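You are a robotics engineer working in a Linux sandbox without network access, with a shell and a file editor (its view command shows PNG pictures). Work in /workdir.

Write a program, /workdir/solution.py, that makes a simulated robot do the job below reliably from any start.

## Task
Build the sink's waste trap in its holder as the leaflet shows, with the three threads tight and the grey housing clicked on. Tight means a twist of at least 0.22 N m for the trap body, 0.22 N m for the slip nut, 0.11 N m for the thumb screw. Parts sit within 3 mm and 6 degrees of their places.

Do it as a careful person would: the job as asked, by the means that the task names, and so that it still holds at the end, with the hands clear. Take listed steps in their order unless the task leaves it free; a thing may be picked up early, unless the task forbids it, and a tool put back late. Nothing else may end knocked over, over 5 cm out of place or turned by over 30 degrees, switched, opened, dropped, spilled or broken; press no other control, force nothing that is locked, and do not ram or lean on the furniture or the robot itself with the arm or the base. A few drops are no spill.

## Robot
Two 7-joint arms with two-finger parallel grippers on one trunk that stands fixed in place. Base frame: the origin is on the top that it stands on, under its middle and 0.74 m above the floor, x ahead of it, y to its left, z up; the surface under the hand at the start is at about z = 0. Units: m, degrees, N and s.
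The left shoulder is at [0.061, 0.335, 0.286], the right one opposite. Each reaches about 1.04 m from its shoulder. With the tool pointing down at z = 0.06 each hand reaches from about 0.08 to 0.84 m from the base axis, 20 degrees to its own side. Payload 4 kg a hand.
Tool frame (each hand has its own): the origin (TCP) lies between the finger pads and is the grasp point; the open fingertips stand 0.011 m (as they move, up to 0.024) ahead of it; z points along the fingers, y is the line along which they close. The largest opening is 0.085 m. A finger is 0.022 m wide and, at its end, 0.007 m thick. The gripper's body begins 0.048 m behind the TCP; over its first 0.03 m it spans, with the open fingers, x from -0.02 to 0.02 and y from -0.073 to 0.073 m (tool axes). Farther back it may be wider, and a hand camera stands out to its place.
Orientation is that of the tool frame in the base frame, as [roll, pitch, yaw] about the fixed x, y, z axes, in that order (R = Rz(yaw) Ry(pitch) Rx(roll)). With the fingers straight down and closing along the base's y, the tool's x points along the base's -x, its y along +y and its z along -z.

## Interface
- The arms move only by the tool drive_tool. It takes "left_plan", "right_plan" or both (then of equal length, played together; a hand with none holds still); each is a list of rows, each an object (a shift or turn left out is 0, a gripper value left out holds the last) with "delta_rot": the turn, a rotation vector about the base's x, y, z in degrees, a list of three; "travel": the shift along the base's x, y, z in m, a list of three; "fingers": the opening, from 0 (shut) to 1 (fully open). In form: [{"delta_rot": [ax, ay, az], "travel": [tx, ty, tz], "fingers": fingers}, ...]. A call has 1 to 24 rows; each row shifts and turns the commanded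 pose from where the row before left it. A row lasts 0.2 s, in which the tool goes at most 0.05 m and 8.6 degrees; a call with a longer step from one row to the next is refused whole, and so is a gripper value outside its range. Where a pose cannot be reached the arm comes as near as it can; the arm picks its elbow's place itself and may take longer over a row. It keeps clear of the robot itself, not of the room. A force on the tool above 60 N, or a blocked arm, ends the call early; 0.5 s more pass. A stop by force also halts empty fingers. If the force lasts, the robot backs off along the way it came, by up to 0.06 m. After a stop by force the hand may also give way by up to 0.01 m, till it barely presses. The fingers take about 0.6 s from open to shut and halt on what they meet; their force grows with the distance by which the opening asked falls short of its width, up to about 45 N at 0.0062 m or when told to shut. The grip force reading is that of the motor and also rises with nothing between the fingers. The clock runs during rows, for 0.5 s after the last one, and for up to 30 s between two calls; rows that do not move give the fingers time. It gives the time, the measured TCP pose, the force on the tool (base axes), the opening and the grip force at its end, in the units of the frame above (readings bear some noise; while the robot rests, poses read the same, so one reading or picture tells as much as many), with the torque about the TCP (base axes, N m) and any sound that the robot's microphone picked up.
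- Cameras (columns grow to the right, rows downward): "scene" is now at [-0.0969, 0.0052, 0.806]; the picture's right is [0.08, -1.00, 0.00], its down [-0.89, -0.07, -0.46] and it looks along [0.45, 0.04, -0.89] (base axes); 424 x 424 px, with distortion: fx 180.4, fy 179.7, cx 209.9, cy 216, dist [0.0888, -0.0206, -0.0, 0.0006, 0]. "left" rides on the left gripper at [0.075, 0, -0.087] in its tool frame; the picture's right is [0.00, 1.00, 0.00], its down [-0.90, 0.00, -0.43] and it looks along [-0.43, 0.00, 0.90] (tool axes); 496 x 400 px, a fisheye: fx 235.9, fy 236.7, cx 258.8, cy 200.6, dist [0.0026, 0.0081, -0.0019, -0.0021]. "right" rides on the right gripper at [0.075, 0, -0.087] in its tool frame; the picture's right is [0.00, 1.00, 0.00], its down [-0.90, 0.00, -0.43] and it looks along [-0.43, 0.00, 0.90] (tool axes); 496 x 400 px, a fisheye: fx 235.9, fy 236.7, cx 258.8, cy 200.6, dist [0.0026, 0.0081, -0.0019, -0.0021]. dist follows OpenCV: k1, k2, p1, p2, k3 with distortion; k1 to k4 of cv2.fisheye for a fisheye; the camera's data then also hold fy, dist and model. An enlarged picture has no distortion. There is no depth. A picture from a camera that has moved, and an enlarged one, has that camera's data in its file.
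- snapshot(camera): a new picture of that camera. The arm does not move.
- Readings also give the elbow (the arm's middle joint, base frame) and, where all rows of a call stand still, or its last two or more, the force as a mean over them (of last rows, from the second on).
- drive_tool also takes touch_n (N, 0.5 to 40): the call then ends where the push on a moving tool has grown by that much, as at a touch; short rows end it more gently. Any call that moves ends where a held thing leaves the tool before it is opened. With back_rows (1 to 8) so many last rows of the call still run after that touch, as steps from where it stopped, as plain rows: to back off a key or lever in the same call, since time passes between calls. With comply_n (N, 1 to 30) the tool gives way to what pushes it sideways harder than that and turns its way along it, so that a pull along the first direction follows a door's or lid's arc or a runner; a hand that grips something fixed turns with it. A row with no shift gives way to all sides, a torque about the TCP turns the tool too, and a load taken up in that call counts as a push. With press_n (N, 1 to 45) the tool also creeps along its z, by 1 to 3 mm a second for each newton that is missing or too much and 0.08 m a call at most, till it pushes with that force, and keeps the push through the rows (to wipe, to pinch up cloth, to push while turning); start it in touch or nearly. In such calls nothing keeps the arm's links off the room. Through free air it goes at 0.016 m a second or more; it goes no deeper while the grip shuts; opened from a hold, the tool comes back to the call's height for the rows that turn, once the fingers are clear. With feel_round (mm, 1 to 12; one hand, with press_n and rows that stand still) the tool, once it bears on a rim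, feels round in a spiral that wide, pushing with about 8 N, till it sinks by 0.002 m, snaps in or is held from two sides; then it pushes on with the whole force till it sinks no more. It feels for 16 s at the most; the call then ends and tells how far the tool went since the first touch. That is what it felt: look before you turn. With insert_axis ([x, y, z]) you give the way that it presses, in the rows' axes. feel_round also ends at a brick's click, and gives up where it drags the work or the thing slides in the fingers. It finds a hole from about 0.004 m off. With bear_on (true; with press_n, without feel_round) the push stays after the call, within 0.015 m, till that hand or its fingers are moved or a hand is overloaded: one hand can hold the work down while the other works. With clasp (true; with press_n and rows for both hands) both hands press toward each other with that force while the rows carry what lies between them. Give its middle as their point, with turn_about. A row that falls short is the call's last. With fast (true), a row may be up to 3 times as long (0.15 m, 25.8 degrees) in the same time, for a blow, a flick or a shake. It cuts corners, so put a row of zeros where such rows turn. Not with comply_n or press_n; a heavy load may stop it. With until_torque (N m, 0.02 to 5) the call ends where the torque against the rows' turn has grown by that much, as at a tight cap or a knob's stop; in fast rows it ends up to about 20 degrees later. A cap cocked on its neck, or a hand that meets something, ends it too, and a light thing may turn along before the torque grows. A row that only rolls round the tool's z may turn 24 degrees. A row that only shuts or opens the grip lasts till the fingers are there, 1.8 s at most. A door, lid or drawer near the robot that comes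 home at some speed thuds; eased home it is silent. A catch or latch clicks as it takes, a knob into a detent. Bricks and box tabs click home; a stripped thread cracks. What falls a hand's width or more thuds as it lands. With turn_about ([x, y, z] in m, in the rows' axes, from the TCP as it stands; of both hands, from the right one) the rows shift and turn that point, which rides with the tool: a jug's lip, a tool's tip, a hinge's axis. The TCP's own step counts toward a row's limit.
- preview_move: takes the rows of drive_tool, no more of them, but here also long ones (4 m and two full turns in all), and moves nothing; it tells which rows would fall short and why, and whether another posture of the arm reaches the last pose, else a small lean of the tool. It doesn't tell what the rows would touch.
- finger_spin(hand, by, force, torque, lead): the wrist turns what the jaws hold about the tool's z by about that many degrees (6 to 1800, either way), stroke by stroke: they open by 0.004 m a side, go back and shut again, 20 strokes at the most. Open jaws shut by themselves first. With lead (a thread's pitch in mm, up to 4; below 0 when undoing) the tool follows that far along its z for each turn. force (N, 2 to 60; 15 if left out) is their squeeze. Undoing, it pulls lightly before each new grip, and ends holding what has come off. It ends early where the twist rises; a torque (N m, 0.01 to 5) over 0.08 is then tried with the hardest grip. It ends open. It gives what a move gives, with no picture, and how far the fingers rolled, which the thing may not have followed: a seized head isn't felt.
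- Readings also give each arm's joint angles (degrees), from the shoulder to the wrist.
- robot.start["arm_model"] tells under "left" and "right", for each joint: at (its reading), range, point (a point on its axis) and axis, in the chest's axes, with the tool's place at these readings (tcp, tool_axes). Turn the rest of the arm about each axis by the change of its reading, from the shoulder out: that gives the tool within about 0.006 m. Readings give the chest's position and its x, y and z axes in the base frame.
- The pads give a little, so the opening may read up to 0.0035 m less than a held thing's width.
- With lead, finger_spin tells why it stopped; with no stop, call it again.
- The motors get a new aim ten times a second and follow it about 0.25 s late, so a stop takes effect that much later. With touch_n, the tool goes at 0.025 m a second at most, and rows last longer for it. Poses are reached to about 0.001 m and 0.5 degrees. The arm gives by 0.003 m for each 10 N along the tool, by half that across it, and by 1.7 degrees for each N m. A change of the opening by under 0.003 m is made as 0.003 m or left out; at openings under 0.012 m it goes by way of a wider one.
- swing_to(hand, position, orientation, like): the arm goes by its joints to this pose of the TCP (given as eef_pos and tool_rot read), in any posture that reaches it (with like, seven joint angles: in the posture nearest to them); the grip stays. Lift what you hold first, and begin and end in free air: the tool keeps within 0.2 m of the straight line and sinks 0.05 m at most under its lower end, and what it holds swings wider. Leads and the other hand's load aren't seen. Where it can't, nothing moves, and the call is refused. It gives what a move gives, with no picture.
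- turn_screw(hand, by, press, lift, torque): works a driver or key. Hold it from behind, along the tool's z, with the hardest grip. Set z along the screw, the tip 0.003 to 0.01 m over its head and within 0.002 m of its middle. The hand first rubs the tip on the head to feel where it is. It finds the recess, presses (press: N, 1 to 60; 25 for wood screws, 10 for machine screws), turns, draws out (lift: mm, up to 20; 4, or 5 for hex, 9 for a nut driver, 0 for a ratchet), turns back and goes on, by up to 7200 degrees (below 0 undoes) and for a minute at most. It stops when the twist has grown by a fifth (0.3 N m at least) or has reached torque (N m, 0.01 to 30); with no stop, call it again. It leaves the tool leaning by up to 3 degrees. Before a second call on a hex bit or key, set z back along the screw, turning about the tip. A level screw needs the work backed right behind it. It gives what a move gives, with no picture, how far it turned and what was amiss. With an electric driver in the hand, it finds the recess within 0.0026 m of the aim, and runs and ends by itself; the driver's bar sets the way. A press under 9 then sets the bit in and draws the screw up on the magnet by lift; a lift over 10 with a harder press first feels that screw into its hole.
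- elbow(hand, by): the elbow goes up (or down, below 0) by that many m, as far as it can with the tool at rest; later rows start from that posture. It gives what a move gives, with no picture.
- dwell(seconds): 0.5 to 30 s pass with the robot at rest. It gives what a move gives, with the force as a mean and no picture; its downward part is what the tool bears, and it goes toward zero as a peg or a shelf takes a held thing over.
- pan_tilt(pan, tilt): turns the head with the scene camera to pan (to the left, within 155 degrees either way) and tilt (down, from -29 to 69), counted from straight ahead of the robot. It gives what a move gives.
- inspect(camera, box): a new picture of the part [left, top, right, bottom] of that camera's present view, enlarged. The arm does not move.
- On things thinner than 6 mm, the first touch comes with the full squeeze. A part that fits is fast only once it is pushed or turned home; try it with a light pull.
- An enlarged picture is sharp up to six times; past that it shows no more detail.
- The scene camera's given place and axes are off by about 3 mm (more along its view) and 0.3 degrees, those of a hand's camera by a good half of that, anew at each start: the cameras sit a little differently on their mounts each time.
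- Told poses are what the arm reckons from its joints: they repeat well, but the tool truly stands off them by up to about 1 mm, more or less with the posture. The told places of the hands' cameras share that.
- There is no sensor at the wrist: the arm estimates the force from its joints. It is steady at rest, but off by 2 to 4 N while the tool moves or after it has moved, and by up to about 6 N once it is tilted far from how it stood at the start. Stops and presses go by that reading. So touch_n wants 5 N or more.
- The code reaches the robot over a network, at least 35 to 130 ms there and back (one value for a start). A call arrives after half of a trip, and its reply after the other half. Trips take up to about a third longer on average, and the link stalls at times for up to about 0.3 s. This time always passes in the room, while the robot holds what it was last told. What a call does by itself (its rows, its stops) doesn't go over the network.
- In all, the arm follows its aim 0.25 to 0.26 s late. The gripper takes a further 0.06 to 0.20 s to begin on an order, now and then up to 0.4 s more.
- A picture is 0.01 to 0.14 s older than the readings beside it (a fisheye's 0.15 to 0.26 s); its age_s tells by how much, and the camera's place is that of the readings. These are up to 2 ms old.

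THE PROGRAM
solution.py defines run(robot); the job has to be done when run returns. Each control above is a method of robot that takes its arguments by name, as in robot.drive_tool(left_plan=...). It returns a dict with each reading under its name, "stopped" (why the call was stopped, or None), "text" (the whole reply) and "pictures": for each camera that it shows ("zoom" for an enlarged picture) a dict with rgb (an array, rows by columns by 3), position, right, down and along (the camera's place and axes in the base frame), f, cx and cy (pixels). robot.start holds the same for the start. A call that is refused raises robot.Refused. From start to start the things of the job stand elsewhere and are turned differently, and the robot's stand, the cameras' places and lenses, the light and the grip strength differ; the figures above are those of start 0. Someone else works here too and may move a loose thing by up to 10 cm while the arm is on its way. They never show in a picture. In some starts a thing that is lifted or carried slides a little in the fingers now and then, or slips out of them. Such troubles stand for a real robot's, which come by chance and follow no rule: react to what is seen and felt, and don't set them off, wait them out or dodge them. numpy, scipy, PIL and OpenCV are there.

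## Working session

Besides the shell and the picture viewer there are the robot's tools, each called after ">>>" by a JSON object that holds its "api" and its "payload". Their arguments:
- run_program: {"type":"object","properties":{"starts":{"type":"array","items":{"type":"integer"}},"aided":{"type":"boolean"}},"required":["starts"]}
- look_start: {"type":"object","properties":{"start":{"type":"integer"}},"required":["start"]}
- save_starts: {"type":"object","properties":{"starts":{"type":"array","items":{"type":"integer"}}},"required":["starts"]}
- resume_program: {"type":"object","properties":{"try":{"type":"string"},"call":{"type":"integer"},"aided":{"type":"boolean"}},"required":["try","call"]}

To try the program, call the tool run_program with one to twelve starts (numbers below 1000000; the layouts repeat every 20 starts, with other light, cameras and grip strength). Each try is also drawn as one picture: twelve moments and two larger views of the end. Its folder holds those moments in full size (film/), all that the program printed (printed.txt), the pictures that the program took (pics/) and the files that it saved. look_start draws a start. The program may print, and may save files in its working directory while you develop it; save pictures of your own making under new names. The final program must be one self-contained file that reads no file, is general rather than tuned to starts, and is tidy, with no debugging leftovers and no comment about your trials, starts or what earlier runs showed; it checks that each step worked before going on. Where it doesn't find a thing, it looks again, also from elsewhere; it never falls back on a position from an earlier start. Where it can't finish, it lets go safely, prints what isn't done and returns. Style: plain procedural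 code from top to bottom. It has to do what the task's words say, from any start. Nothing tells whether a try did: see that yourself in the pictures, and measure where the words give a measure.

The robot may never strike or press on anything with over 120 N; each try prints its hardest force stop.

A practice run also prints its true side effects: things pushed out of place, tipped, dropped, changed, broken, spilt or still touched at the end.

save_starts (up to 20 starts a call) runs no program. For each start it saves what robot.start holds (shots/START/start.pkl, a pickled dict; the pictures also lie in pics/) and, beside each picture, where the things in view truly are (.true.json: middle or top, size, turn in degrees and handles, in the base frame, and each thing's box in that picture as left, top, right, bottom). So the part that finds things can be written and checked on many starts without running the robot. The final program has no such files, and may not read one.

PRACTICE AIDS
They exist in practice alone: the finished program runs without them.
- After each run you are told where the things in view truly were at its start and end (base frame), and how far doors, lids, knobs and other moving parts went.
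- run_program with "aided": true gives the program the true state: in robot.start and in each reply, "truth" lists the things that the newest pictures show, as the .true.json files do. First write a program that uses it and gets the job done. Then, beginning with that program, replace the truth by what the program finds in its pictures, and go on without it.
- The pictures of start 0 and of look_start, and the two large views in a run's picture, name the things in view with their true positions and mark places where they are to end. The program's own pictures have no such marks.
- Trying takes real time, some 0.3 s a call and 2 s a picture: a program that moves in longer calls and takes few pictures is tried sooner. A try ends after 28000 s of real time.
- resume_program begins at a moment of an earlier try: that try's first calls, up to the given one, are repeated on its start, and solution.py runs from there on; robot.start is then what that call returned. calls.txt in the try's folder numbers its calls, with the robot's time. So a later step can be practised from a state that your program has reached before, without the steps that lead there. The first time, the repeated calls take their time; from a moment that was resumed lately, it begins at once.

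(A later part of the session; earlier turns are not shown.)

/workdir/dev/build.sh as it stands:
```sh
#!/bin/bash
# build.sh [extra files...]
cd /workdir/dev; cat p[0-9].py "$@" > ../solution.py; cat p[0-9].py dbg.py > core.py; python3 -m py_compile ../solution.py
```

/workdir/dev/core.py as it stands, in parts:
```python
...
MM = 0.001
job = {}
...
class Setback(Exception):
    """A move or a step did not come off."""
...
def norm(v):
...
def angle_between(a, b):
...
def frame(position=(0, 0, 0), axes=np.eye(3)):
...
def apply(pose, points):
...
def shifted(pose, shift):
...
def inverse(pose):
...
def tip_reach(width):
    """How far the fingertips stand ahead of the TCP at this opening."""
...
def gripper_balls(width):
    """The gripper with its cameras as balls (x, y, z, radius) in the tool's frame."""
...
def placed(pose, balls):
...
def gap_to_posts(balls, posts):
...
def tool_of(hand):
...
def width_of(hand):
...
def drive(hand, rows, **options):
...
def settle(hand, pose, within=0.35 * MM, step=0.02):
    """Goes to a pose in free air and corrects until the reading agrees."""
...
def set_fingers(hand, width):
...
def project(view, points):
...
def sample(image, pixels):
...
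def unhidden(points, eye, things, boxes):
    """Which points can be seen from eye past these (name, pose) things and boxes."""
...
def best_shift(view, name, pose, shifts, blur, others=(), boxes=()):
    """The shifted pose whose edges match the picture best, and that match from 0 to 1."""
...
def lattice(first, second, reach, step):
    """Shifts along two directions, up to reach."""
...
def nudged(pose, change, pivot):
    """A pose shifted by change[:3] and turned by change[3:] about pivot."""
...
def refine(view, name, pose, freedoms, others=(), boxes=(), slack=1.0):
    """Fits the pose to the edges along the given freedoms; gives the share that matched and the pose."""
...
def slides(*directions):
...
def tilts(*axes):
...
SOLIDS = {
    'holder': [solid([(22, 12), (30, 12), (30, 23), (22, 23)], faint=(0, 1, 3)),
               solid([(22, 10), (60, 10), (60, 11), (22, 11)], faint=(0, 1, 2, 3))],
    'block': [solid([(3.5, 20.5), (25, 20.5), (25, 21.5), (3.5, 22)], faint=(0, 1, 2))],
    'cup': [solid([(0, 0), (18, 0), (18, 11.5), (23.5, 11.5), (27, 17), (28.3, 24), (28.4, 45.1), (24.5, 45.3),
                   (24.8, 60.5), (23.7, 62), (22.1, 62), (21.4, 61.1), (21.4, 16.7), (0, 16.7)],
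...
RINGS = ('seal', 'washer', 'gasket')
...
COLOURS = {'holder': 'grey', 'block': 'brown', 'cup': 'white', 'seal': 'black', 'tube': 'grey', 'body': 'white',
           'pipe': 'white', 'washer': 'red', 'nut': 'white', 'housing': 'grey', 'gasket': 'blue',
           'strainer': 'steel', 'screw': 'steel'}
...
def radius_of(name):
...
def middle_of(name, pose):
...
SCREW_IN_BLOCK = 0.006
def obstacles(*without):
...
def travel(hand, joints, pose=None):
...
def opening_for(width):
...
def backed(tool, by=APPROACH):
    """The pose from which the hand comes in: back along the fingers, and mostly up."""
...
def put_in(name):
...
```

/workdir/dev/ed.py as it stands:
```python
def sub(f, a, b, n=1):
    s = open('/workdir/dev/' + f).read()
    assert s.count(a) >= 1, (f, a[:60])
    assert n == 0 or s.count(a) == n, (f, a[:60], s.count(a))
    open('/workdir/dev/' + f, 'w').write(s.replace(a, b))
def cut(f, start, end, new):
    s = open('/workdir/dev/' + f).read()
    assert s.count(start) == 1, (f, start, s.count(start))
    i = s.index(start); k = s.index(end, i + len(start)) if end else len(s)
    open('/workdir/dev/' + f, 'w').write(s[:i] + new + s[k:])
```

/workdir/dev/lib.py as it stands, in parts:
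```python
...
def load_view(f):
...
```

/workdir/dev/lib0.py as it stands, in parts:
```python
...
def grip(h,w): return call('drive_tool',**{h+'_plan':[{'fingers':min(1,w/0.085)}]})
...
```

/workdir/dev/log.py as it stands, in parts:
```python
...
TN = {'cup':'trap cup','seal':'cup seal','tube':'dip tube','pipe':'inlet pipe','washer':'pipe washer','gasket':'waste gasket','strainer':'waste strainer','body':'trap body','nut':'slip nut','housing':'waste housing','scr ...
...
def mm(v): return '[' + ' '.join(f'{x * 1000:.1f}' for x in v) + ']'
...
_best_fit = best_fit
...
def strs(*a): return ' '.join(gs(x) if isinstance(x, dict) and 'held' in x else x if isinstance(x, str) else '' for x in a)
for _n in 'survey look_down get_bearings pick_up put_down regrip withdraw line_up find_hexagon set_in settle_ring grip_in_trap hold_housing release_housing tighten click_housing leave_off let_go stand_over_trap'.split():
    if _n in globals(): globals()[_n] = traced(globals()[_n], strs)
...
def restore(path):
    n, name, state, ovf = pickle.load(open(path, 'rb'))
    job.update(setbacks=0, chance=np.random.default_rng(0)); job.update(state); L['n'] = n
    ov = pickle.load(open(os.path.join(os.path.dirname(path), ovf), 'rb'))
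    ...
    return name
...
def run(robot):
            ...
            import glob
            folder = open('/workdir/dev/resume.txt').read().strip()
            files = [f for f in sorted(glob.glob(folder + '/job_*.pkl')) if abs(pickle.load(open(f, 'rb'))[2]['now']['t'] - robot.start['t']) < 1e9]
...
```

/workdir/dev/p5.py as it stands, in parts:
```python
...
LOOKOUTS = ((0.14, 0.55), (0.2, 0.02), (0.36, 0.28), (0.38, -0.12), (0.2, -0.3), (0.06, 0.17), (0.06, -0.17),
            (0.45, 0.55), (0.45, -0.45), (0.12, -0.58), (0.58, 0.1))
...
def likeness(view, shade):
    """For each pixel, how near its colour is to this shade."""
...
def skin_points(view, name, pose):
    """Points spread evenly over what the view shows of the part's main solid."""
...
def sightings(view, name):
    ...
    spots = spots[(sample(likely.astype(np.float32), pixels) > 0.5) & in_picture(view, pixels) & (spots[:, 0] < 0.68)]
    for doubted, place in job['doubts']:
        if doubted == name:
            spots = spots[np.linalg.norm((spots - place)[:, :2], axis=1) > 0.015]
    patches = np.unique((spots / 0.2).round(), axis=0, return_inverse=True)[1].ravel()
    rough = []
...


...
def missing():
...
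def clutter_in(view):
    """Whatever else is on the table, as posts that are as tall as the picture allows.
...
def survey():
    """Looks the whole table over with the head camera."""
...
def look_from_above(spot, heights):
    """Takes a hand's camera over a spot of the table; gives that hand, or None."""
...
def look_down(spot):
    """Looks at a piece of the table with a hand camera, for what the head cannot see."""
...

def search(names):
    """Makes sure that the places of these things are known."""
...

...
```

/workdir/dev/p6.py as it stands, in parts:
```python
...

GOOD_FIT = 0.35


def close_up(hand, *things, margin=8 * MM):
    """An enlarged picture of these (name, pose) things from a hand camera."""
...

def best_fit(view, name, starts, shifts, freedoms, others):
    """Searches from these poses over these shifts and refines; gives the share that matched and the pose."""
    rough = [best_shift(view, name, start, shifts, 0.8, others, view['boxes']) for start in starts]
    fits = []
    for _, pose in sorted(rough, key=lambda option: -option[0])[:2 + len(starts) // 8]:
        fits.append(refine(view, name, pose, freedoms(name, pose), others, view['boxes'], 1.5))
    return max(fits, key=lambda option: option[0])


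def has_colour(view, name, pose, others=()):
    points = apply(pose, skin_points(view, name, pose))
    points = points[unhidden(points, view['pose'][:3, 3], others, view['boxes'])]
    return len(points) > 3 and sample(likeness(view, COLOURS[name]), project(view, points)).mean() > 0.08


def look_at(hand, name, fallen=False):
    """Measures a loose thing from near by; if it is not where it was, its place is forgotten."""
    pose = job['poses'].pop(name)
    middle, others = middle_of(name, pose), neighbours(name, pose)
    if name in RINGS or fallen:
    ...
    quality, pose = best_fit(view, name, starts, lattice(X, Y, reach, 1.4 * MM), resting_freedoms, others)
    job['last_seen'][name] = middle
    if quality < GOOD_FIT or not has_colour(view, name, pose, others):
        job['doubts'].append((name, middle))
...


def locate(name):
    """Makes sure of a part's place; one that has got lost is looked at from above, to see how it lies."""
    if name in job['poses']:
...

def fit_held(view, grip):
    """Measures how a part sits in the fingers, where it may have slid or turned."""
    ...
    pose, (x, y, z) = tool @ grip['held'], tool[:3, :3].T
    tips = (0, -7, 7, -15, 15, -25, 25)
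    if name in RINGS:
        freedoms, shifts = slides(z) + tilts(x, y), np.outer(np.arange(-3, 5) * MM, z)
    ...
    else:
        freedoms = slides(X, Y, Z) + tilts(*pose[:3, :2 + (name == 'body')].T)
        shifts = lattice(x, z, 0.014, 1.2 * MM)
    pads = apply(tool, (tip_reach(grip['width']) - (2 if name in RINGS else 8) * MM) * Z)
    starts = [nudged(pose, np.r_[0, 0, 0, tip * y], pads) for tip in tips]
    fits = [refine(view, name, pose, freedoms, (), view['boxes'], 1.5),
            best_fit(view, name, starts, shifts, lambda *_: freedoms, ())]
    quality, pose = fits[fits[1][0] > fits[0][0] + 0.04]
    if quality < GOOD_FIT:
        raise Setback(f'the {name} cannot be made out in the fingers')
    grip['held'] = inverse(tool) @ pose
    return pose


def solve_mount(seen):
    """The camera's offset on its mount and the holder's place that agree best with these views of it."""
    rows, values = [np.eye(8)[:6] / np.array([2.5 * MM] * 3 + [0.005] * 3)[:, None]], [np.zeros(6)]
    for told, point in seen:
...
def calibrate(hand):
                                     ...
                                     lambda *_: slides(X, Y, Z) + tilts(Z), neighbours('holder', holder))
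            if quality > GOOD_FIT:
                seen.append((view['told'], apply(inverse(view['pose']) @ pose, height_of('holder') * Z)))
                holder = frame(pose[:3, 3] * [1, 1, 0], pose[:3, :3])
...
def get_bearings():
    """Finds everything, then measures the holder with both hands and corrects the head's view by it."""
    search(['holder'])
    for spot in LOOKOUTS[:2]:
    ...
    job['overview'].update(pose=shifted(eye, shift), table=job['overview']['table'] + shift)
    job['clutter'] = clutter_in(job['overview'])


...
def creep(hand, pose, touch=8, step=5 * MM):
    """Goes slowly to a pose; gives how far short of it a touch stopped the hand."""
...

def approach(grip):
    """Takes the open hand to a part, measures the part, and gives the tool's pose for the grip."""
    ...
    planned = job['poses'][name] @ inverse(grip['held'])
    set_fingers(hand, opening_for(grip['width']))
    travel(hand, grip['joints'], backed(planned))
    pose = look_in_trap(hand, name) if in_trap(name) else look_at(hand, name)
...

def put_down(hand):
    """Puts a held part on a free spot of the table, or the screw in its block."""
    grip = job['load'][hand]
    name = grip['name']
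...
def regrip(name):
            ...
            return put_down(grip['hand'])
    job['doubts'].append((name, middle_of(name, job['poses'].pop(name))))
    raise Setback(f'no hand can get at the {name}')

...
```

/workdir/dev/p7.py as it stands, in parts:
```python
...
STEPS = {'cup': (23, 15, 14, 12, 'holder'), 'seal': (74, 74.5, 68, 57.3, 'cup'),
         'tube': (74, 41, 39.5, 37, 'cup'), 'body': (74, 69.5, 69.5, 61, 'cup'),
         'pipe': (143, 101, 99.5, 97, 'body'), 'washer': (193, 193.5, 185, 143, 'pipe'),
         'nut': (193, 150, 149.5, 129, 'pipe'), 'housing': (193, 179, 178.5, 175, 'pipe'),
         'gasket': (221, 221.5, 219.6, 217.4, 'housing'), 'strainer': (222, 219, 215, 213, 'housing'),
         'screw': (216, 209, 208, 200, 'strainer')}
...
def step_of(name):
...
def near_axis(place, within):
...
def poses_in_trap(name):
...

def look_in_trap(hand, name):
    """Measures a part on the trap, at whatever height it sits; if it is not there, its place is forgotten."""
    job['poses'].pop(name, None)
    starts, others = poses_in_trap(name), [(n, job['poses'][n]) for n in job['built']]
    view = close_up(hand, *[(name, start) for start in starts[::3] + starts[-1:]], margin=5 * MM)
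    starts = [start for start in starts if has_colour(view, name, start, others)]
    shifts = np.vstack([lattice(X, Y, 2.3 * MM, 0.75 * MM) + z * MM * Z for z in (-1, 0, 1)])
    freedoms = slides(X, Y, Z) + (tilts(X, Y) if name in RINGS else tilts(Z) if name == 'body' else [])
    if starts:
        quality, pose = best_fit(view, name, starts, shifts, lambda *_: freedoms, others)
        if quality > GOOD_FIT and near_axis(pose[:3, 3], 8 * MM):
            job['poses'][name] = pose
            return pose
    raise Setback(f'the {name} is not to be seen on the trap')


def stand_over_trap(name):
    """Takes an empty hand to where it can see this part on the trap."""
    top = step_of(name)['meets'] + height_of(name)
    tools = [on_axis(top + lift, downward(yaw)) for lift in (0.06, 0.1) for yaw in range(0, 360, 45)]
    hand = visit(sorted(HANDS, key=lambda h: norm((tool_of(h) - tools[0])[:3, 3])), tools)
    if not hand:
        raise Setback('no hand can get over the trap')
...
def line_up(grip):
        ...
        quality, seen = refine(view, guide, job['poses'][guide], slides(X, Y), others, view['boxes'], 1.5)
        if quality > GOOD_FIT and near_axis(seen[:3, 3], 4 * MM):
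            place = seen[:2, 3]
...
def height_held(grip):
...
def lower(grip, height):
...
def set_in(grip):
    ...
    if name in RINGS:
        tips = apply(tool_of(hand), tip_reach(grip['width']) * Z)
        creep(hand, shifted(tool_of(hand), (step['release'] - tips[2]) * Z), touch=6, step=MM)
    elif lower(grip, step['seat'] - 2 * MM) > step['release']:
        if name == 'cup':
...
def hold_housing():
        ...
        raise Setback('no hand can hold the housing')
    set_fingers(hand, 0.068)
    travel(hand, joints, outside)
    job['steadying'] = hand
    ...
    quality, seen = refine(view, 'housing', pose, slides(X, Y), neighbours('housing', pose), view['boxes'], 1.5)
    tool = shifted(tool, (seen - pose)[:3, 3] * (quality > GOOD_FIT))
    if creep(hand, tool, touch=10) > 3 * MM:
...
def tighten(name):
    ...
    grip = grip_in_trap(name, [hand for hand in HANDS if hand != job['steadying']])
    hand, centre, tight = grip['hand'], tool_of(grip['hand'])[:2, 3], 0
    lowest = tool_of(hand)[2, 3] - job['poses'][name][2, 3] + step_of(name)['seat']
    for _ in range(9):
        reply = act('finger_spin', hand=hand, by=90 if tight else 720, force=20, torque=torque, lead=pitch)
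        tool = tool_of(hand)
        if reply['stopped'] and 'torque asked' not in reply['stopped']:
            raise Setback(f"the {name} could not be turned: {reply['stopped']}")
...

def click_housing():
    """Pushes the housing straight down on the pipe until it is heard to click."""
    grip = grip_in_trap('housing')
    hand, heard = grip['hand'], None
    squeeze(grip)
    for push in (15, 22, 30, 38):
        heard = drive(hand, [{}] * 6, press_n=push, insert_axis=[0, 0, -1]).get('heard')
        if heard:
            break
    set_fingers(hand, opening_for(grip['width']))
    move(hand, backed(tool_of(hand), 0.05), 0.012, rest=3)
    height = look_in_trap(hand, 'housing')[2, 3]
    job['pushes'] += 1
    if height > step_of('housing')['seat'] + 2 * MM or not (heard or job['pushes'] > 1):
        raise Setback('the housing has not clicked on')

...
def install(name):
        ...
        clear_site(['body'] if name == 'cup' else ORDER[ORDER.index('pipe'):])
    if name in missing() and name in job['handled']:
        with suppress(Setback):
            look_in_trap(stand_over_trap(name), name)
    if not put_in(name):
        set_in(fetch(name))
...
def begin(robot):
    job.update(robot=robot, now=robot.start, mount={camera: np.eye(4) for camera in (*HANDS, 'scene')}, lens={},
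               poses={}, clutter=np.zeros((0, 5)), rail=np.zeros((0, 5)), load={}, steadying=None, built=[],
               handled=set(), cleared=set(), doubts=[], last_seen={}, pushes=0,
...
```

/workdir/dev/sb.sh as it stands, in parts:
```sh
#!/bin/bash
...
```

View /tmp/m.png

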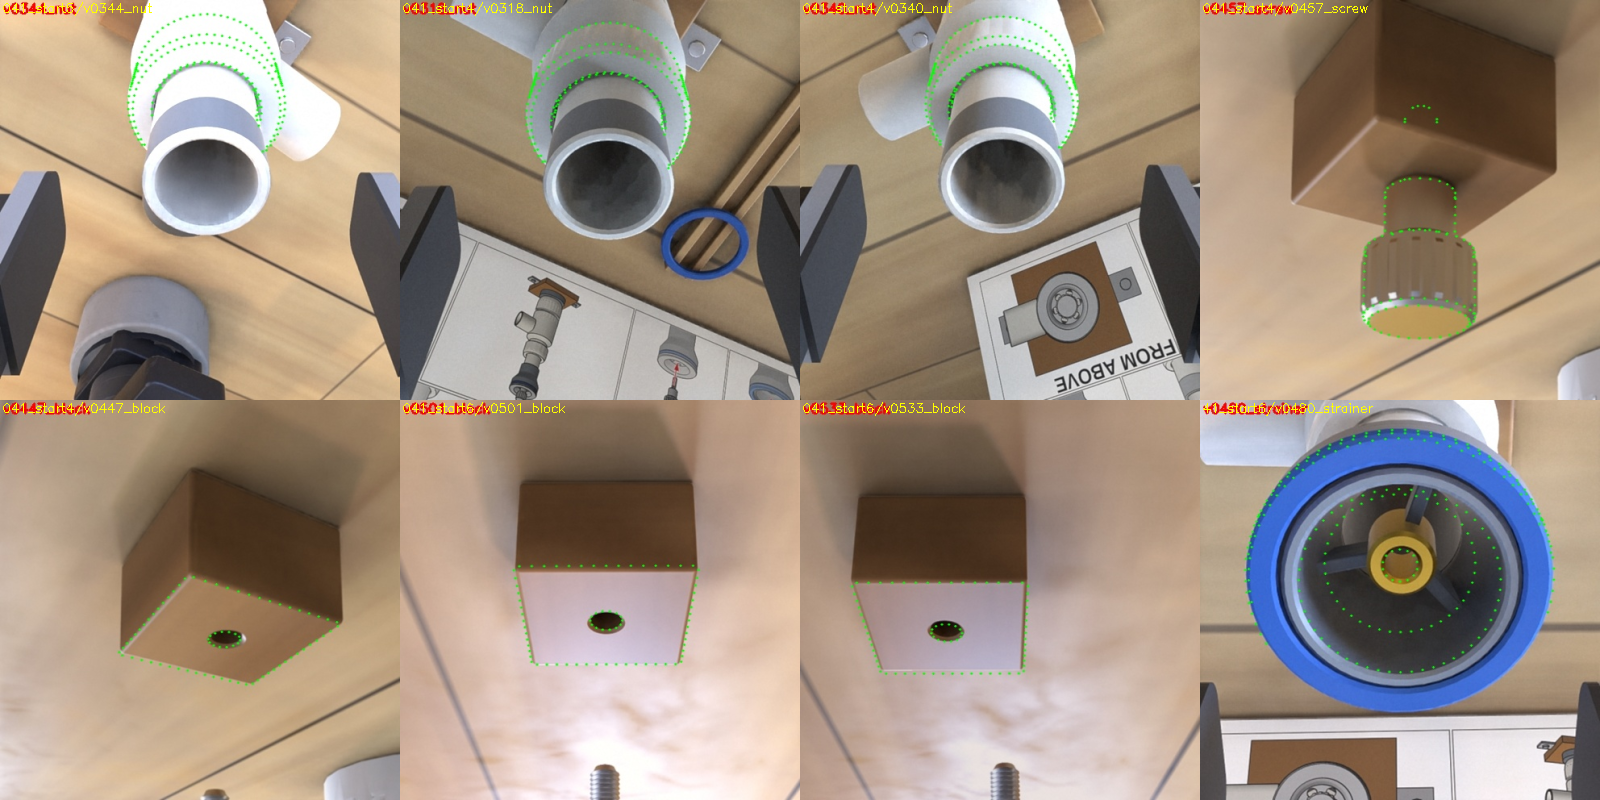

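```bash
cd /workdir/dev; cat > /tmp/e.py <<'E'
import sys; sys.path.insert(0,'/workdir/dev')
from ed import *
sub('p6.py', 'GOOD_FIT = 0.35\n', '''# The share of a thing's edges that a close-up must show for it to count as seen.
LEAST_FIT = {'holder': 0.6, 'block': 0.4, 'cup': 0.5, 'seal': 0.62, 'tube': 0.52, 'body': 0.42, 'pipe': 0.56,
             'washer': 0.65, 'nut': 0.5, 'housing': 0.6, 'gasket': 0.62, 'strainer': 0.68, 'screw': 0.48}


def good_fit(name, quality):
    return quality > LEAST_FIT[name] - 0.015 * job['setbacks']
''')
sub('p6.py', "[:2 + len(starts) // 8]:", "[:4 + len(starts) // 5]:")
cut('p6.py', 'def has_colour(', 'def look_at(', '''def has_colour(view, name, pose, others=()):
    """Whether a ring shows its colour at this pose; the other parts shine too much for such a test."""
    if name not in RINGS:
        return True
    points = apply(pose, skin_points(view, name, pose))
    points = points[unhidden(points, view['pose'][:3, 3], others, view['boxes'])]
    return len(points) > 3 and sample(likeness(view, COLOURS[name]), project(view, points)).mean() > 0.08


''')
sub('p6.py', "if quality < GOOD_FIT or not has_colour(view, name, pose, others):", "if not (good_fit(name, quality) and has_colour(view, name, pose, others)):")
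cut('p6.py', 'def locate(', 'def fit_held(', '''def look_where_left(name):
    """Looks whether a lost part is on the trap or in the block, if it was last seen there."""
    place = job['last_seen'][name]
    if name in STEPS and near_axis(place, 0.06):
        look_in_trap(stand_over_trap(name), name)
    elif name == 'screw' and 'block' in job['poses'] and norm((place - job['poses']['block'][:3, 3])[:2]) < 0.04:
        hand = look_from_above(place, CLOSE_HEIGHTS)
        if hand:
            job['poses'][name] = frame(job['poses']['block'][:3, 3] + SCREW_IN_BLOCK * Z)
            look_at(hand, name)


def locate(name):
    """Makes sure of a thing's place; one that has got lost is looked at from near by, to see how it lies."""
    if name in missing() and name in job['last_seen']:
        with suppress(Setback):
            look_where_left(name)
    for _ in range(4):
        if name not in missing():
            return
        search(name)
        hand = name in job['last_seen'] and look_from_above(middle_of(name, job['poses'][name]), CLOSE_HEIGHTS)
        if hand:
            with suppress(Setback):
                look_at(hand, name, fallen=True)
    if name in missing():
        raise Setback(f'the {name} is not where it seemed to be')


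''')
sub('p6.py', "    job['last_seen'][name] = middle\n    if not (good_fit", "    if not fallen:\n        job['last_seen'][name] = middle\n    if not (good_fit")
sub('p6.py', '''def good_fit(''', '''def good_fit(''')
sub('p6.py', "'strainer': 0.68, 'screw': 0.48}\n", "'strainer': 0.68, 'screw': 0.48}\nCLOSE_HEIGHTS = (0.24, 0.3, 0.38, 0.45)\n")
cut('p6.py', "    tips = (0, -7, 7, -15, 15, -25, 25)\n", "    grip['held'] = inverse(tool) @ pose\n    return pose", '''    freedoms = slides(X, Y, Z) + tilts(*pose[:3, :2 + (name == 'body')].T)
    shifts, turns = lattice(x, z, 0.014, 1.2 * MM), [tip * y for tip in (0, -7, 7, -15, 15, -25, 25)]
    if name in RINGS:
        shifts = lattice(x, y, 3 * MM, 0.75 * MM)
        turns = [droop * x + tip * y for droop in range(-32, 33, 8) for tip in (-10, 0, 10)]
    elif name == 'screw' and angle_between(pose[:3, 3] - view['pose'][:3, 3], -pose[:3, 2]) < 20:
        # Seen end-on, the small head tells neither its tilt nor its distance.
        freedoms, shifts, turns = slides(X, Y), lattice(X, Y, 8 * MM, 1.2 * MM), turns[:1]
    pads = apply(tool, (tip_reach(grip['width']) - (2 if name in RINGS else 8) * MM) * Z)
    starts = [nudged(pose, np.r_[0, 0, 0, twist], pads) for twist in turns]
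    fits = [refine(view, name, pose, freedoms, (), view['boxes'], 1.5),
            best_fit(view, name, starts, shifts, lambda *_: freedoms, ())]
    quality, pose = fits[fits[1][0] > fits[0][0] + 0.03]
    if not good_fit(name, quality):
        raise Setback(f'the {name} cannot be made out in the fingers')
''')
sub('p6.py', "if quality > GOOD_FIT:\n                seen", "if good_fit('holder', quality):\n                seen")
sub('p6.py', "search(['holder'])", "search('holder')")
sub('p6.py', "    job['clutter'] = clutter_in(job['overview'])\n", "    job['clutter'] = job['bystanders'] = clutter_in(job['overview'])\n")
sub('p6.py', '''def approach(grip):''', '''def prepare_fingers(hand, width):
    """Sets the empty fingers, after rising clear of whatever lies between or beside them."""
    if gap_to_posts(placed(tool_of(hand), gripper_balls(width)), obstacles()) < 5 * MM:
        creep(hand, backed(tool_of(hand), 0.06), touch=15)
    set_fingers(hand, width)


def approach(grip):''')
sub('p6.py', "    set_fingers(hand, opening_for(grip['width']))\n    travel(", "    prepare_fingers(hand, opening_for(grip['width']))\n    travel(")
sub('p6.py', "    job['doubts'].append((name, middle_of(name, job['poses'].pop(name))))\n    raise Setback(f'no hand", "    job['doubts'].append((name, middle_of(name, job['poses'].pop(name))))\n    raise Setback(f'no hand")
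sub('p6.py', "            put_down(hand)\n        locate(name)\n", "            put_down(hand)\n        locate(name)\n")

# search
cut('p5.py', 'def search(names):', None, '''def search(name):
    """Looks for a thing where it was last seen, then with the head, then from other places."""
    if name in job['last_seen']:
        look_down(job['last_seen'][name])
    if name in missing():
        survey()
    for spot in LOOKOUTS:
        if name in missing():
            look_down(spot)
    if name in missing():
        job['doubts'].clear()
        job['handled'].add(name)
        raise Setback(f'the {name} is nowhere to be seen')
''')
sub('p5.py', '''    for doubted, place in job['doubts']:
        if doubted == name:
            spots = spots[np.linalg.norm((spots - place)[:, :2], axis=1) > 0.015]
''', '''    taken = [(*place[:2], 0.015) for doubted, place in job['doubts'] if doubted == name]
    for x, y, radius in taken + list(job['bystanders'][:, :3]) * (name in job['last_seen']):
        spots = spots[np.hypot(spots[:, 0] - x, spots[:, 1] - y) > radius]
''')
sub('p7.py', "clutter=np.zeros((0, 5)), ", "clutter=np.zeros((0, 5)), bystanders=np.zeros((0, 5)), ")
sub('p7.py', '''    if name in missing() and name in job['handled']:
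        with suppress(Setback):
            look_in_trap(stand_over_trap(name), name)
''', '''    locate(name)
''')
cut('p7.py', "    job['poses'].pop(name, None)\n    starts, others", "    raise Setback(f'the {name} is not to be seen on the trap')", '''    white_on_white = job['poses'].pop(name, None) is not None and name in ('body', 'nut')
    job['last_seen'][name] = job['poses']['holder'][:3, 3]
    starts, others = poses_in_trap(name), [(n, job['poses'][n]) for n in job['built']]
    view = close_up(hand, *[(name, start) for start in starts[::3] + starts[-1:]], margin=5 * MM)
    starts = [start for start in starts if has_colour(view, name, start, others)]
    shifts = np.vstack([lattice(X, Y, 2.3 * MM, 0.75 * MM) + z * MM * Z for z in (-1, 0, 1)])
    freedoms = slides(X, Y, Z) + tilts(Z) * (name == 'body')
    if starts:
        quality, pose = best_fit(view, name, starts, shifts, lambda *_: freedoms + tilts(X, Y) * (name in RINGS), others)
        if name in RINGS:
            # A ring that is seen from one side only may seem tilted although it lies on its seat.
            seat = frame([*job['poses'][step_of(name)['guide']][:2, 3], step_of(name)['seat']])
            level = best_fit(view, name, [seat], shifts, lambda *_: freedoms, others)
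            if level[0] > quality - 0.04 and level[1][2, 3] < seat[2, 3] + 1.5 * MM:
                quality, pose = level
        if good_fit(name, quality + 0.22 * white_on_white) and near_axis(pose[:3, 3], 8 * MM):
            job['poses'][name] = pose
            return pose
''')
sub('p7.py', "if quality > GOOD_FIT and near_axis(seen[:3, 3], 4 * MM):", "if quality > 0.35 and near_axis(seen[:3, 3], 4 * MM):")
sub('p7.py', "(seen - pose)[:3, 3] * (quality > GOOD_FIT))", "(seen - pose)[:3, 3] * (quality > 0.35))")
cut('p7.py', "        tips = apply(tool_of(hand), tip_reach(grip['width']) * Z)\n", "    elif lower(", '''        tips = placed(tool_of(hand), gripper_balls(grip['width']))
        fall = min((tips[:, 2] - tips[:, 3]).min() - step['release'], height_held(grip) - step['meets'] + 2 * MM)
        creep(hand, shifted(tool_of(hand), -fall * Z), touch=6, step=MM)
''')
sub('p7.py', "    set_fingers(hand, 0.068)\n    travel(", "    prepare_fingers(hand, 0.068)\n    travel(")
sub('p7.py', '''    hand, centre, tight = grip['hand'], tool_of(grip['hand'])[:2, 3], 0
''', '''    hand, centre, tight = grip['hand'], tool_of(grip['hand'])[:2, 3], 0
    set_fingers(hand, grip['width'] - 5 * MM)
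    if abs(width_of(hand) - grip['width']) > 3.5 * MM:
        del job['poses'][name]
        raise Setback(f'the fingers did not get hold of the {name}')
''')
cut('p7.py', 'def click_housing():', "    job['pushes'] += 1", '''def click_housing():
    """Pushes the housing down on the pipe with the shut fingers on its hub, until it is heard to click."""
    hand, heard = stand_over_trap('housing'), None
    hub = apply(look_in_trap(hand, 'housing'), SOLIDS['housing'][1]['corners'][:, 1].max() * Z)
    tool = frame(hub + tip_reach(0) * Z, tool_of(hand)[:3, :3])
    set_fingers(hand, 0)
    settle(hand, shifted(tool, 0.025 * Z), MM)
    if creep(hand, shifted(tool, -3 * MM * Z), touch=6, step=2 * MM) > 7 * MM:
        raise Setback('something is in the way over the housing')
    for push in (15, 22, 30, 38):
        heard = heard or drive(hand, [{}] * 6, press_n=push, insert_axis=[0, 0, -1]).get('heard')
    settle(hand, shifted(tool, 0.07 * Z), 3 * MM)
    set_fingers(hand, 0.07)
    height = look_in_trap(hand, 'housing')[2, 3]
''')
sub('log.py', "def has_colour(view, name, pose, others=()):\n    points", "def has_colour(view, name, pose, others=()):\n    if name not in RINGS: return True\n    points")
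sub('log.py', "job.update(setbacks=0, chance=np.random.default_rng(0)); job.update(state)", "job.update(setbacks=0, chance=np.random.default_rng(0), bystanders=state['clutter']); job.update(state)")
sub('log.py', "'survey look_down", "'locate_ survey look_where_left look_down")
E
python /tmp/e.py && ./build.sh log.py; grep -n GOOD_FIT p?.py; cat > /tmp/a.py <<'E'
import sys; sys.path.insert(0,'/workdir/dev')
from lib import *
import lib
fs=[f for n in RINGS for f in sorted(glob.glob('/workdir/runs/04[01]*/v*_held_%s.pkl'%n))]
job['setbacks']=0; out=[]
for f in fs:
    v=load_view(f); name,pose,_=v['items'][0]
    t=v['truth'].get(TN[name])
    if not t or v['width']<.003: continue
    tool=v['tool']; x,y,z=tool[:3,:3].T; c=np.array(t['centre'])
    lib.tool_of=lambda h:tool
    w=np.ptp(SOLIDS[name][0]['corners'][:,0])
    held=frame([0,v['width']/2-radius_of(name)-.0003,tip_reach(w)-.0007],np.diag([1,-1,-1.]))
    t0=time.process_time()
    try: p=fit_held(v,dict(name=name,hand='left',held=held,width=w))
    except Setback as e: print(f[-27:],e); continue
    e=norm(middle_of(name,p)-c); dt=angle_between(p[:3,2],Z)-t['tilt']; out.append((e*1e3,abs(dt),time.process_time()-t0))
    if e>.0018 or abs(dt)>1.5: print(f[-27:],mm(middle_of(name,p)-c),dt)
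print(len(out),np.mean(out,0),np.max(out,0))
E
OMP_NUM_THREADS=1 python /tmp/a.py
```

```text
tart6/v0301_held_washer.pkl [-1.3 -0.3 -0.7] 4.003238483570417
65 [0.8798 0.4128 0.3139] [1.524  4.0032 0.4164]
```

```bash
cd /workdir/dev; cat > /tmp/e.py <<'E'
import sys; sys.path.insert(0,'/workdir/dev')
from ed import *
sub('p6.py', '''    return max(fits, key=lambda option: option[0])


def has_colour''', '''    pose = max(fits, key=lambda option: option[0])[1]
    for change in np.vstack([2 * np.array(freedoms(name, pose)) * sign for sign in (1, -1)]):
        start = nudged(pose, change, middle_of(name, pose))
        fits.append(refine(view, name, start, freedoms(name, pose), others, view['boxes'], 1.0))
    return max(fits, key=lambda option: option[0])


def has_colour''')
E
python /tmp/e.py; OMP_NUM_THREADS=1 python /tmp/a.py; cat > t6.py <<'E'
import sys; sys.path.insert(0,'/workdir/dev')
from lib import *
import lib
job['setbacks']=0; out=[]
names=sys.argv[2:] or RINGS
for f in [f for n in names for f in sorted(glob.glob('/workdir/runs/%s*/v[0-9][0-9][0-9][0-9]_%s.pkl'%(sys.argv[1],n)))]:
    v=load_view(f); name,pose,_=v['items'][0]
    t=v['truth'].get(TN[name]); job['poses']=dict(v['poses']); job['built']=v['built']; job['last_seen']={}
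    if not t or not near_axis(pose[:3,3],.02): continue
    lib.close_up=lambda *a,**k:v
    c=np.array(t['centre']); t0=time.process_time(); job['poses'][name]=pose
    try: p=look_in_trap('left',name)
    except Setback as e: print(f[-27:],e,mm(c)); continue
    e=norm(middle_of(name,p)-c); dt=angle_between(p[:3,2],Z)-t['tilt']; out.append((e*1e3,abs(dt),time.process_time()-t0))
    if e>.002 or abs(dt)>1.5 or t['tilt']: print(f[-27:],mm(middle_of(name,p)-c),'%.1f'%dt,t['tilt'],put_in(name))
print(len(out),np.mean(out,0),np.max(out,0))
E
OMP_NUM_THREADS=1 python t6.py '0[34][0-9]'
```

```text
tart6/v0301_held_washer.pkl [-1.3 -0.3 -0.7] 4.003238483570417
65 [0.8802 0.4118 0.5796] [1.524  4.0032 0.7121]
s/038_start0/v0130_seal.pkl [0.9 -0.5 0.4] 6.5 0 True
s/039_start2/v0168_seal.pkl [2.5 0.0 -14.0] -17.0 17 True
s/039_start2/v0181_seal.pkl [1.6 1.4 -13.1] -17.0 17 True
s/039_start2/v0197_seal.pkl [-0.3 0.8 0.1] -0.8 17 False
s/039_start3/v0123_seal.pkl [2.4 -0.4 -5.7] 0.0 0 True
s/039_start4/v0116_seal.pkl [4.7 4.3 -5.3] 20.3 0 True
s/041_start3/v0112_seal.pkl [2.1 -2.0 -14.4] -1.5 17 True
s/041_start4/v0115_seal.pkl [1.2 3.4 -6.1] 0.0 0 True
s/041_start6/v0118_seal.pkl [2.5 -1.0 -6.9] 0.0 0 True
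s/041_start7/v0116_seal.pkl [1.6 -1.3 -4.9] 6.1 0 True
s/041_start8/v0128_seal.pkl [0.0 1.1 0.4] -1.7 17 False
s/041_start8/v0134_seal.pkl [-2.7 0.7 -14.0] -17.0 17 True
s/041_start8/v0142_seal.pkl [6.7 1.1 -7.0] 0.0 0 True
039_start1/v0296_washer.pkl [-0.2 -1.0 -43.5] -18.0 18 True
039_start1/v0312_washer.pkl [-0.2 -1.0 -43.8] -18.0 18 True
039_start1/v0328_washer.pkl [-0.1 -0.3 -45.8] -18.0 18 True
039_start1/v0344_washer.pkl [-0.2 -0.3 -46.2] -18.0 18 True
039_start2/v0412_washer.pkl [0.5 0.7 0.1] -0.5 13 False
039_start2/v0427_washer.pkl [0.6 0.4 0.2] -0.4 13 False
039_start2/v0439_washer.pkl [0.5 0.7 -0.7] 3.0 13 False
039_start3/v0303_washer.pkl [-0.1 1.3 0.5] -0.6 18 False
039_start3/v0313_washer.pkl [-0.2 0.8 0.8] -0.4 18 False
039_start3/v0325_washer.pkl [-0.1 1.0 0.3] -0.4 18 False
039_start3/v0341_washer.pkl [0.0 0.9 0.4] -0.4 18 False
040_start1/v0349_washer.pkl [-1.0 0.3 -0.6] 2.8 18 False
040_start1/v0353_washer.pkl [-1.4 0.1 -0.2] -0.8 18 False
040_start1/v0364_washer.pkl [-2.1 0.4 0.7] 0.0 0 True
041_start3/v0316_washer.pkl [-0.6 -0.3 0.4] -0.1 24 False
041_start3/v0325_washer.pkl [0.1 0.4 0.6] -0.4 24 False
041_start4/v0292_washer.pkl [1.2 0.7 -2.2] -4.1 15 True
041_start7/v0266_washer.pkl [0.0 0.8 0.3] 0.0 28 False
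041_start7/v0272_washer.pkl [-0.2 0.5 0.3] -0.3 28 False
041_start8/v0361_washer.pkl [0.0 0.7 2.7] 3.1 0 True
039_start2/v0594_gasket.pkl [2.8 0.2 -5.4] 6.9 0 True
040_start1/v0486_gasket.pkl [-0.9 0.7 -0.0] 0.1 3 False
040_start1/v0492_gasket.pkl [-0.7 0.7 -0.6] 1.1 3 False
041_start4/v0404_gasket.pkl [0.9 0.5 0.1] 0.2 2 True
041_start5/v0449_gasket.pkl [0.1 1.3 -2.8] 3.5 2 True
041_start6/v0445_gasket.pkl [-0.6 -0.1 -0.1] -2.0 2 True
041_start6/v0454_gasket.pkl [-0.4 -0.3 -0.1] 0.2 2 False
041_start6/v0466_gasket.pkl [3.9 -2.2 -9.4] 9.9 0 True
51 [6.6688 3.9494 1.1687] [46.1998 20.2657  1.6961]
```

```bash
cd /workdir/dev; cat > /tmp/e.py <<'E'
import sys; sys.path.insert(0,'/workdir/dev')
from ed import *
cut('p6.py', 'def best_fit(', 'def has_colour(', '''def best_fit(view, name, starts, shifts, freedoms, others=(), possible=lambda pose: True):
    """Searches from these poses over these shifts and refines; gives the share that matched and the pose."""
    def refined(start, slack):
        quality, pose = refine(view, name, start, freedoms(name, start), others, view['boxes'], slack)
        return quality * (possible(pose) and has_colour(view, name, pose, others)), pose

    rough = [best_shift(view, name, start, shifts, 0.8, others, view['boxes']) for start in starts]
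    rough.sort(key=lambda option: -option[0])
    best = max((refined(pose, 1.5) for _, pose in rough[:4 + len(starts) // 5]), key=lambda option: option[0])
    for change in np.vstack([step * np.array(freedoms(name, best[1])) for step in (2, -2)]):
        best = max(best, refined(nudged(best[1], change, middle_of(name, best[1])), 1.0), key=lambda option: option[0])
    return best


''')
sub('p6.py', "if not (good_fit(name, quality) and has_colour(view, name, pose, others)):", "if not good_fit(name, quality):")
sub('p6.py', "lambda *_: freedoms, ())]", "lambda *_: freedoms)]")
cut('p7.py', "def look_in_trap(", "def stand_over_trap", '''def look_in_trap(hand, name):
    """Measures a part on the trap, at whatever height it sits; if it is not there, its place is forgotten."""
    def possible(pose):
        offset = pose[:3, 3] - seat[:3, 3]
        return offset[2] > -2.5 * MM and norm(offset[:2]) < 3.5 * MM + 0.25 * radius_of(name) * norm(pose[:2, 2])

    white_on_white = job['poses'].pop(name, None) is not None and name in ('body', 'nut')
    starts, others = poses_in_trap(name), [(n, job['poses'][n]) for n in job['built']]
    seat = frame([*job['poses'][step_of(name)['guide']][:2, 3], step_of(name)['seat']])
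    job['last_seen'][name] = seat[:3, 3]
    view = close_up(hand, *[(name, start) for start in starts[::3] + starts[-1:]], margin=5 * MM)
    starts = [start for start in starts if has_colour(view, name, start, others)] or [seat]
    shifts = np.vstack([lattice(X, Y, 2.3 * MM, 0.75 * MM) + z * MM * Z for z in (-1, 0, 1)])
    freedoms = slides(X, Y, Z) + (tilts(X, Y) if name in RINGS else tilts(Z) if name == 'body' else [])
    quality, pose = best_fit(view, name, starts, shifts, lambda *_: freedoms, others, possible)
    if not good_fit(name, quality + 0.22 * white_on_white):
        raise Setback(f'the {name} is not to be seen on the trap')
    job['poses'][name] = pose
    return pose


''')
sub('p7.py', "(221, 221.5, 219.6, 217.4, 'housing')", "(221, 221.5, 220.5, 217.4, 'housing')")
sub('log.py', "def best_fit(view, name, starts, shifts, freedoms, others):\n    q, pose = _best_fit(view, name, starts, shifts, freedoms, others)", "def best_fit(view, name, starts, shifts, freedoms, others=(), possible=lambda p: True):\n    q, pose = _best_fit(view, name, starts, shifts, freedoms, others, possible)")
sub('t6.py', "or t['tilt']: print", "or (t['tilt'] and put_in(name)): print")
E
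python /tmp/e.py;  OMP_NUM_THREADS=1 python t6.py '0[34][0-9]'
```

```text
s/038_start0/v0130_seal.pkl [0.9 -0.5 0.4] 6.5 0 True
s/039_start1/v0120_seal.pkl [0.2 -0.5 -0.1] 4.3 0 True
s/039_start3/v0123_seal.pkl [-0.5 0.2 0.2] 5.8 0 True
s/039_start4/v0116_seal.pkl [0.9 0.7 0.8] 6.1 0 True
s/041_start4/v0115_seal.pkl [1.4 0.5 0.2] 5.8 0 True
s/041_start6/v0118_seal.pkl [-0.8 -0.5 0.2] 4.5 0 True
s/041_start7/v0116_seal.pkl [0.9 -0.1 -0.6] 4.0 0 True
s/041_start8/v0128_seal.pkl [0.0 1.1 0.4] -1.7 17 False
s/041_start8/v0142_seal.pkl [-1.0 0.9 0.8] 4.5 0 True
038_start0/v0354_washer.pkl [-0.6 -1.2 1.5] 5.4 0 True
039_start2/v0439_washer.pkl [0.5 0.7 -0.7] 3.0 13 False
039_start2/v0455_washer.pkl [1.4 -1.2 2.7] 5.8 0 True
040_start1/v0349_washer.pkl [-1.0 0.3 -0.6] 2.8 18 False
040_start1/v0364_washer.pkl [-1.8 0.4 0.8] 3.3 0 True
041_start3/v0346_washer.pkl [-0.5 0.2 1.6] 6.2 0 True
041_start4/v0292_washer.pkl [1.2 0.7 -2.2] -4.1 15 True
041_start5/v0299_washer.pkl [-1.5 0.3 0.8] 3.8 0 True
041_start6/v0316_washer.pkl [-2.0 -0.0 2.8] 7.8 0 True
041_start8/v0361_washer.pkl [0.0 0.7 2.6] 3.2 0 True
039_start2/v0594_gasket.pkl [1.7 0.0 -1.3] 4.2 0 True
040_start1/v0486_gasket.pkl [-0.9 0.7 -0.0] 0.1 3 True
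040_start1/v0492_gasket.pkl [-0.7 0.7 -0.6] 1.1 3 True
041_start4/v0404_gasket.pkl [0.9 0.5 0.1] 0.2 2 True
041_start5/v0449_gasket.pkl [0.1 1.3 -2.8] 3.5 2 True
041_start6/v0445_gasket.pkl [-0.6 -0.1 -0.1] 0.2 2 True
041_start6/v0454_gasket.pkl [-0.4 -0.3 -0.1] 0.2 2 True
51 [1.3071 2.146  0.9782] [3.3991 7.8096 1.3361]
```

```bash
cd /workdir/dev; ./build.sh log.py; OMP_NUM_THREADS=1 python /tmp/a.py
```

```text
Traceback (most recent call last):
  File "/tmp/a.py", line 15, in <module>
    try: p=fit_held(v,dict(name=name,hand='left',held=held,width=w))
           ~~~~~~~~^^^^^^^^^^^^^^^^^^^^^^^^^^^^^^^^^^^^^^^^^^^^^^^^^
  File "prog", line 1522, in fit_held
TypeError: list indices must be integers or slices, not numpy.bool
```

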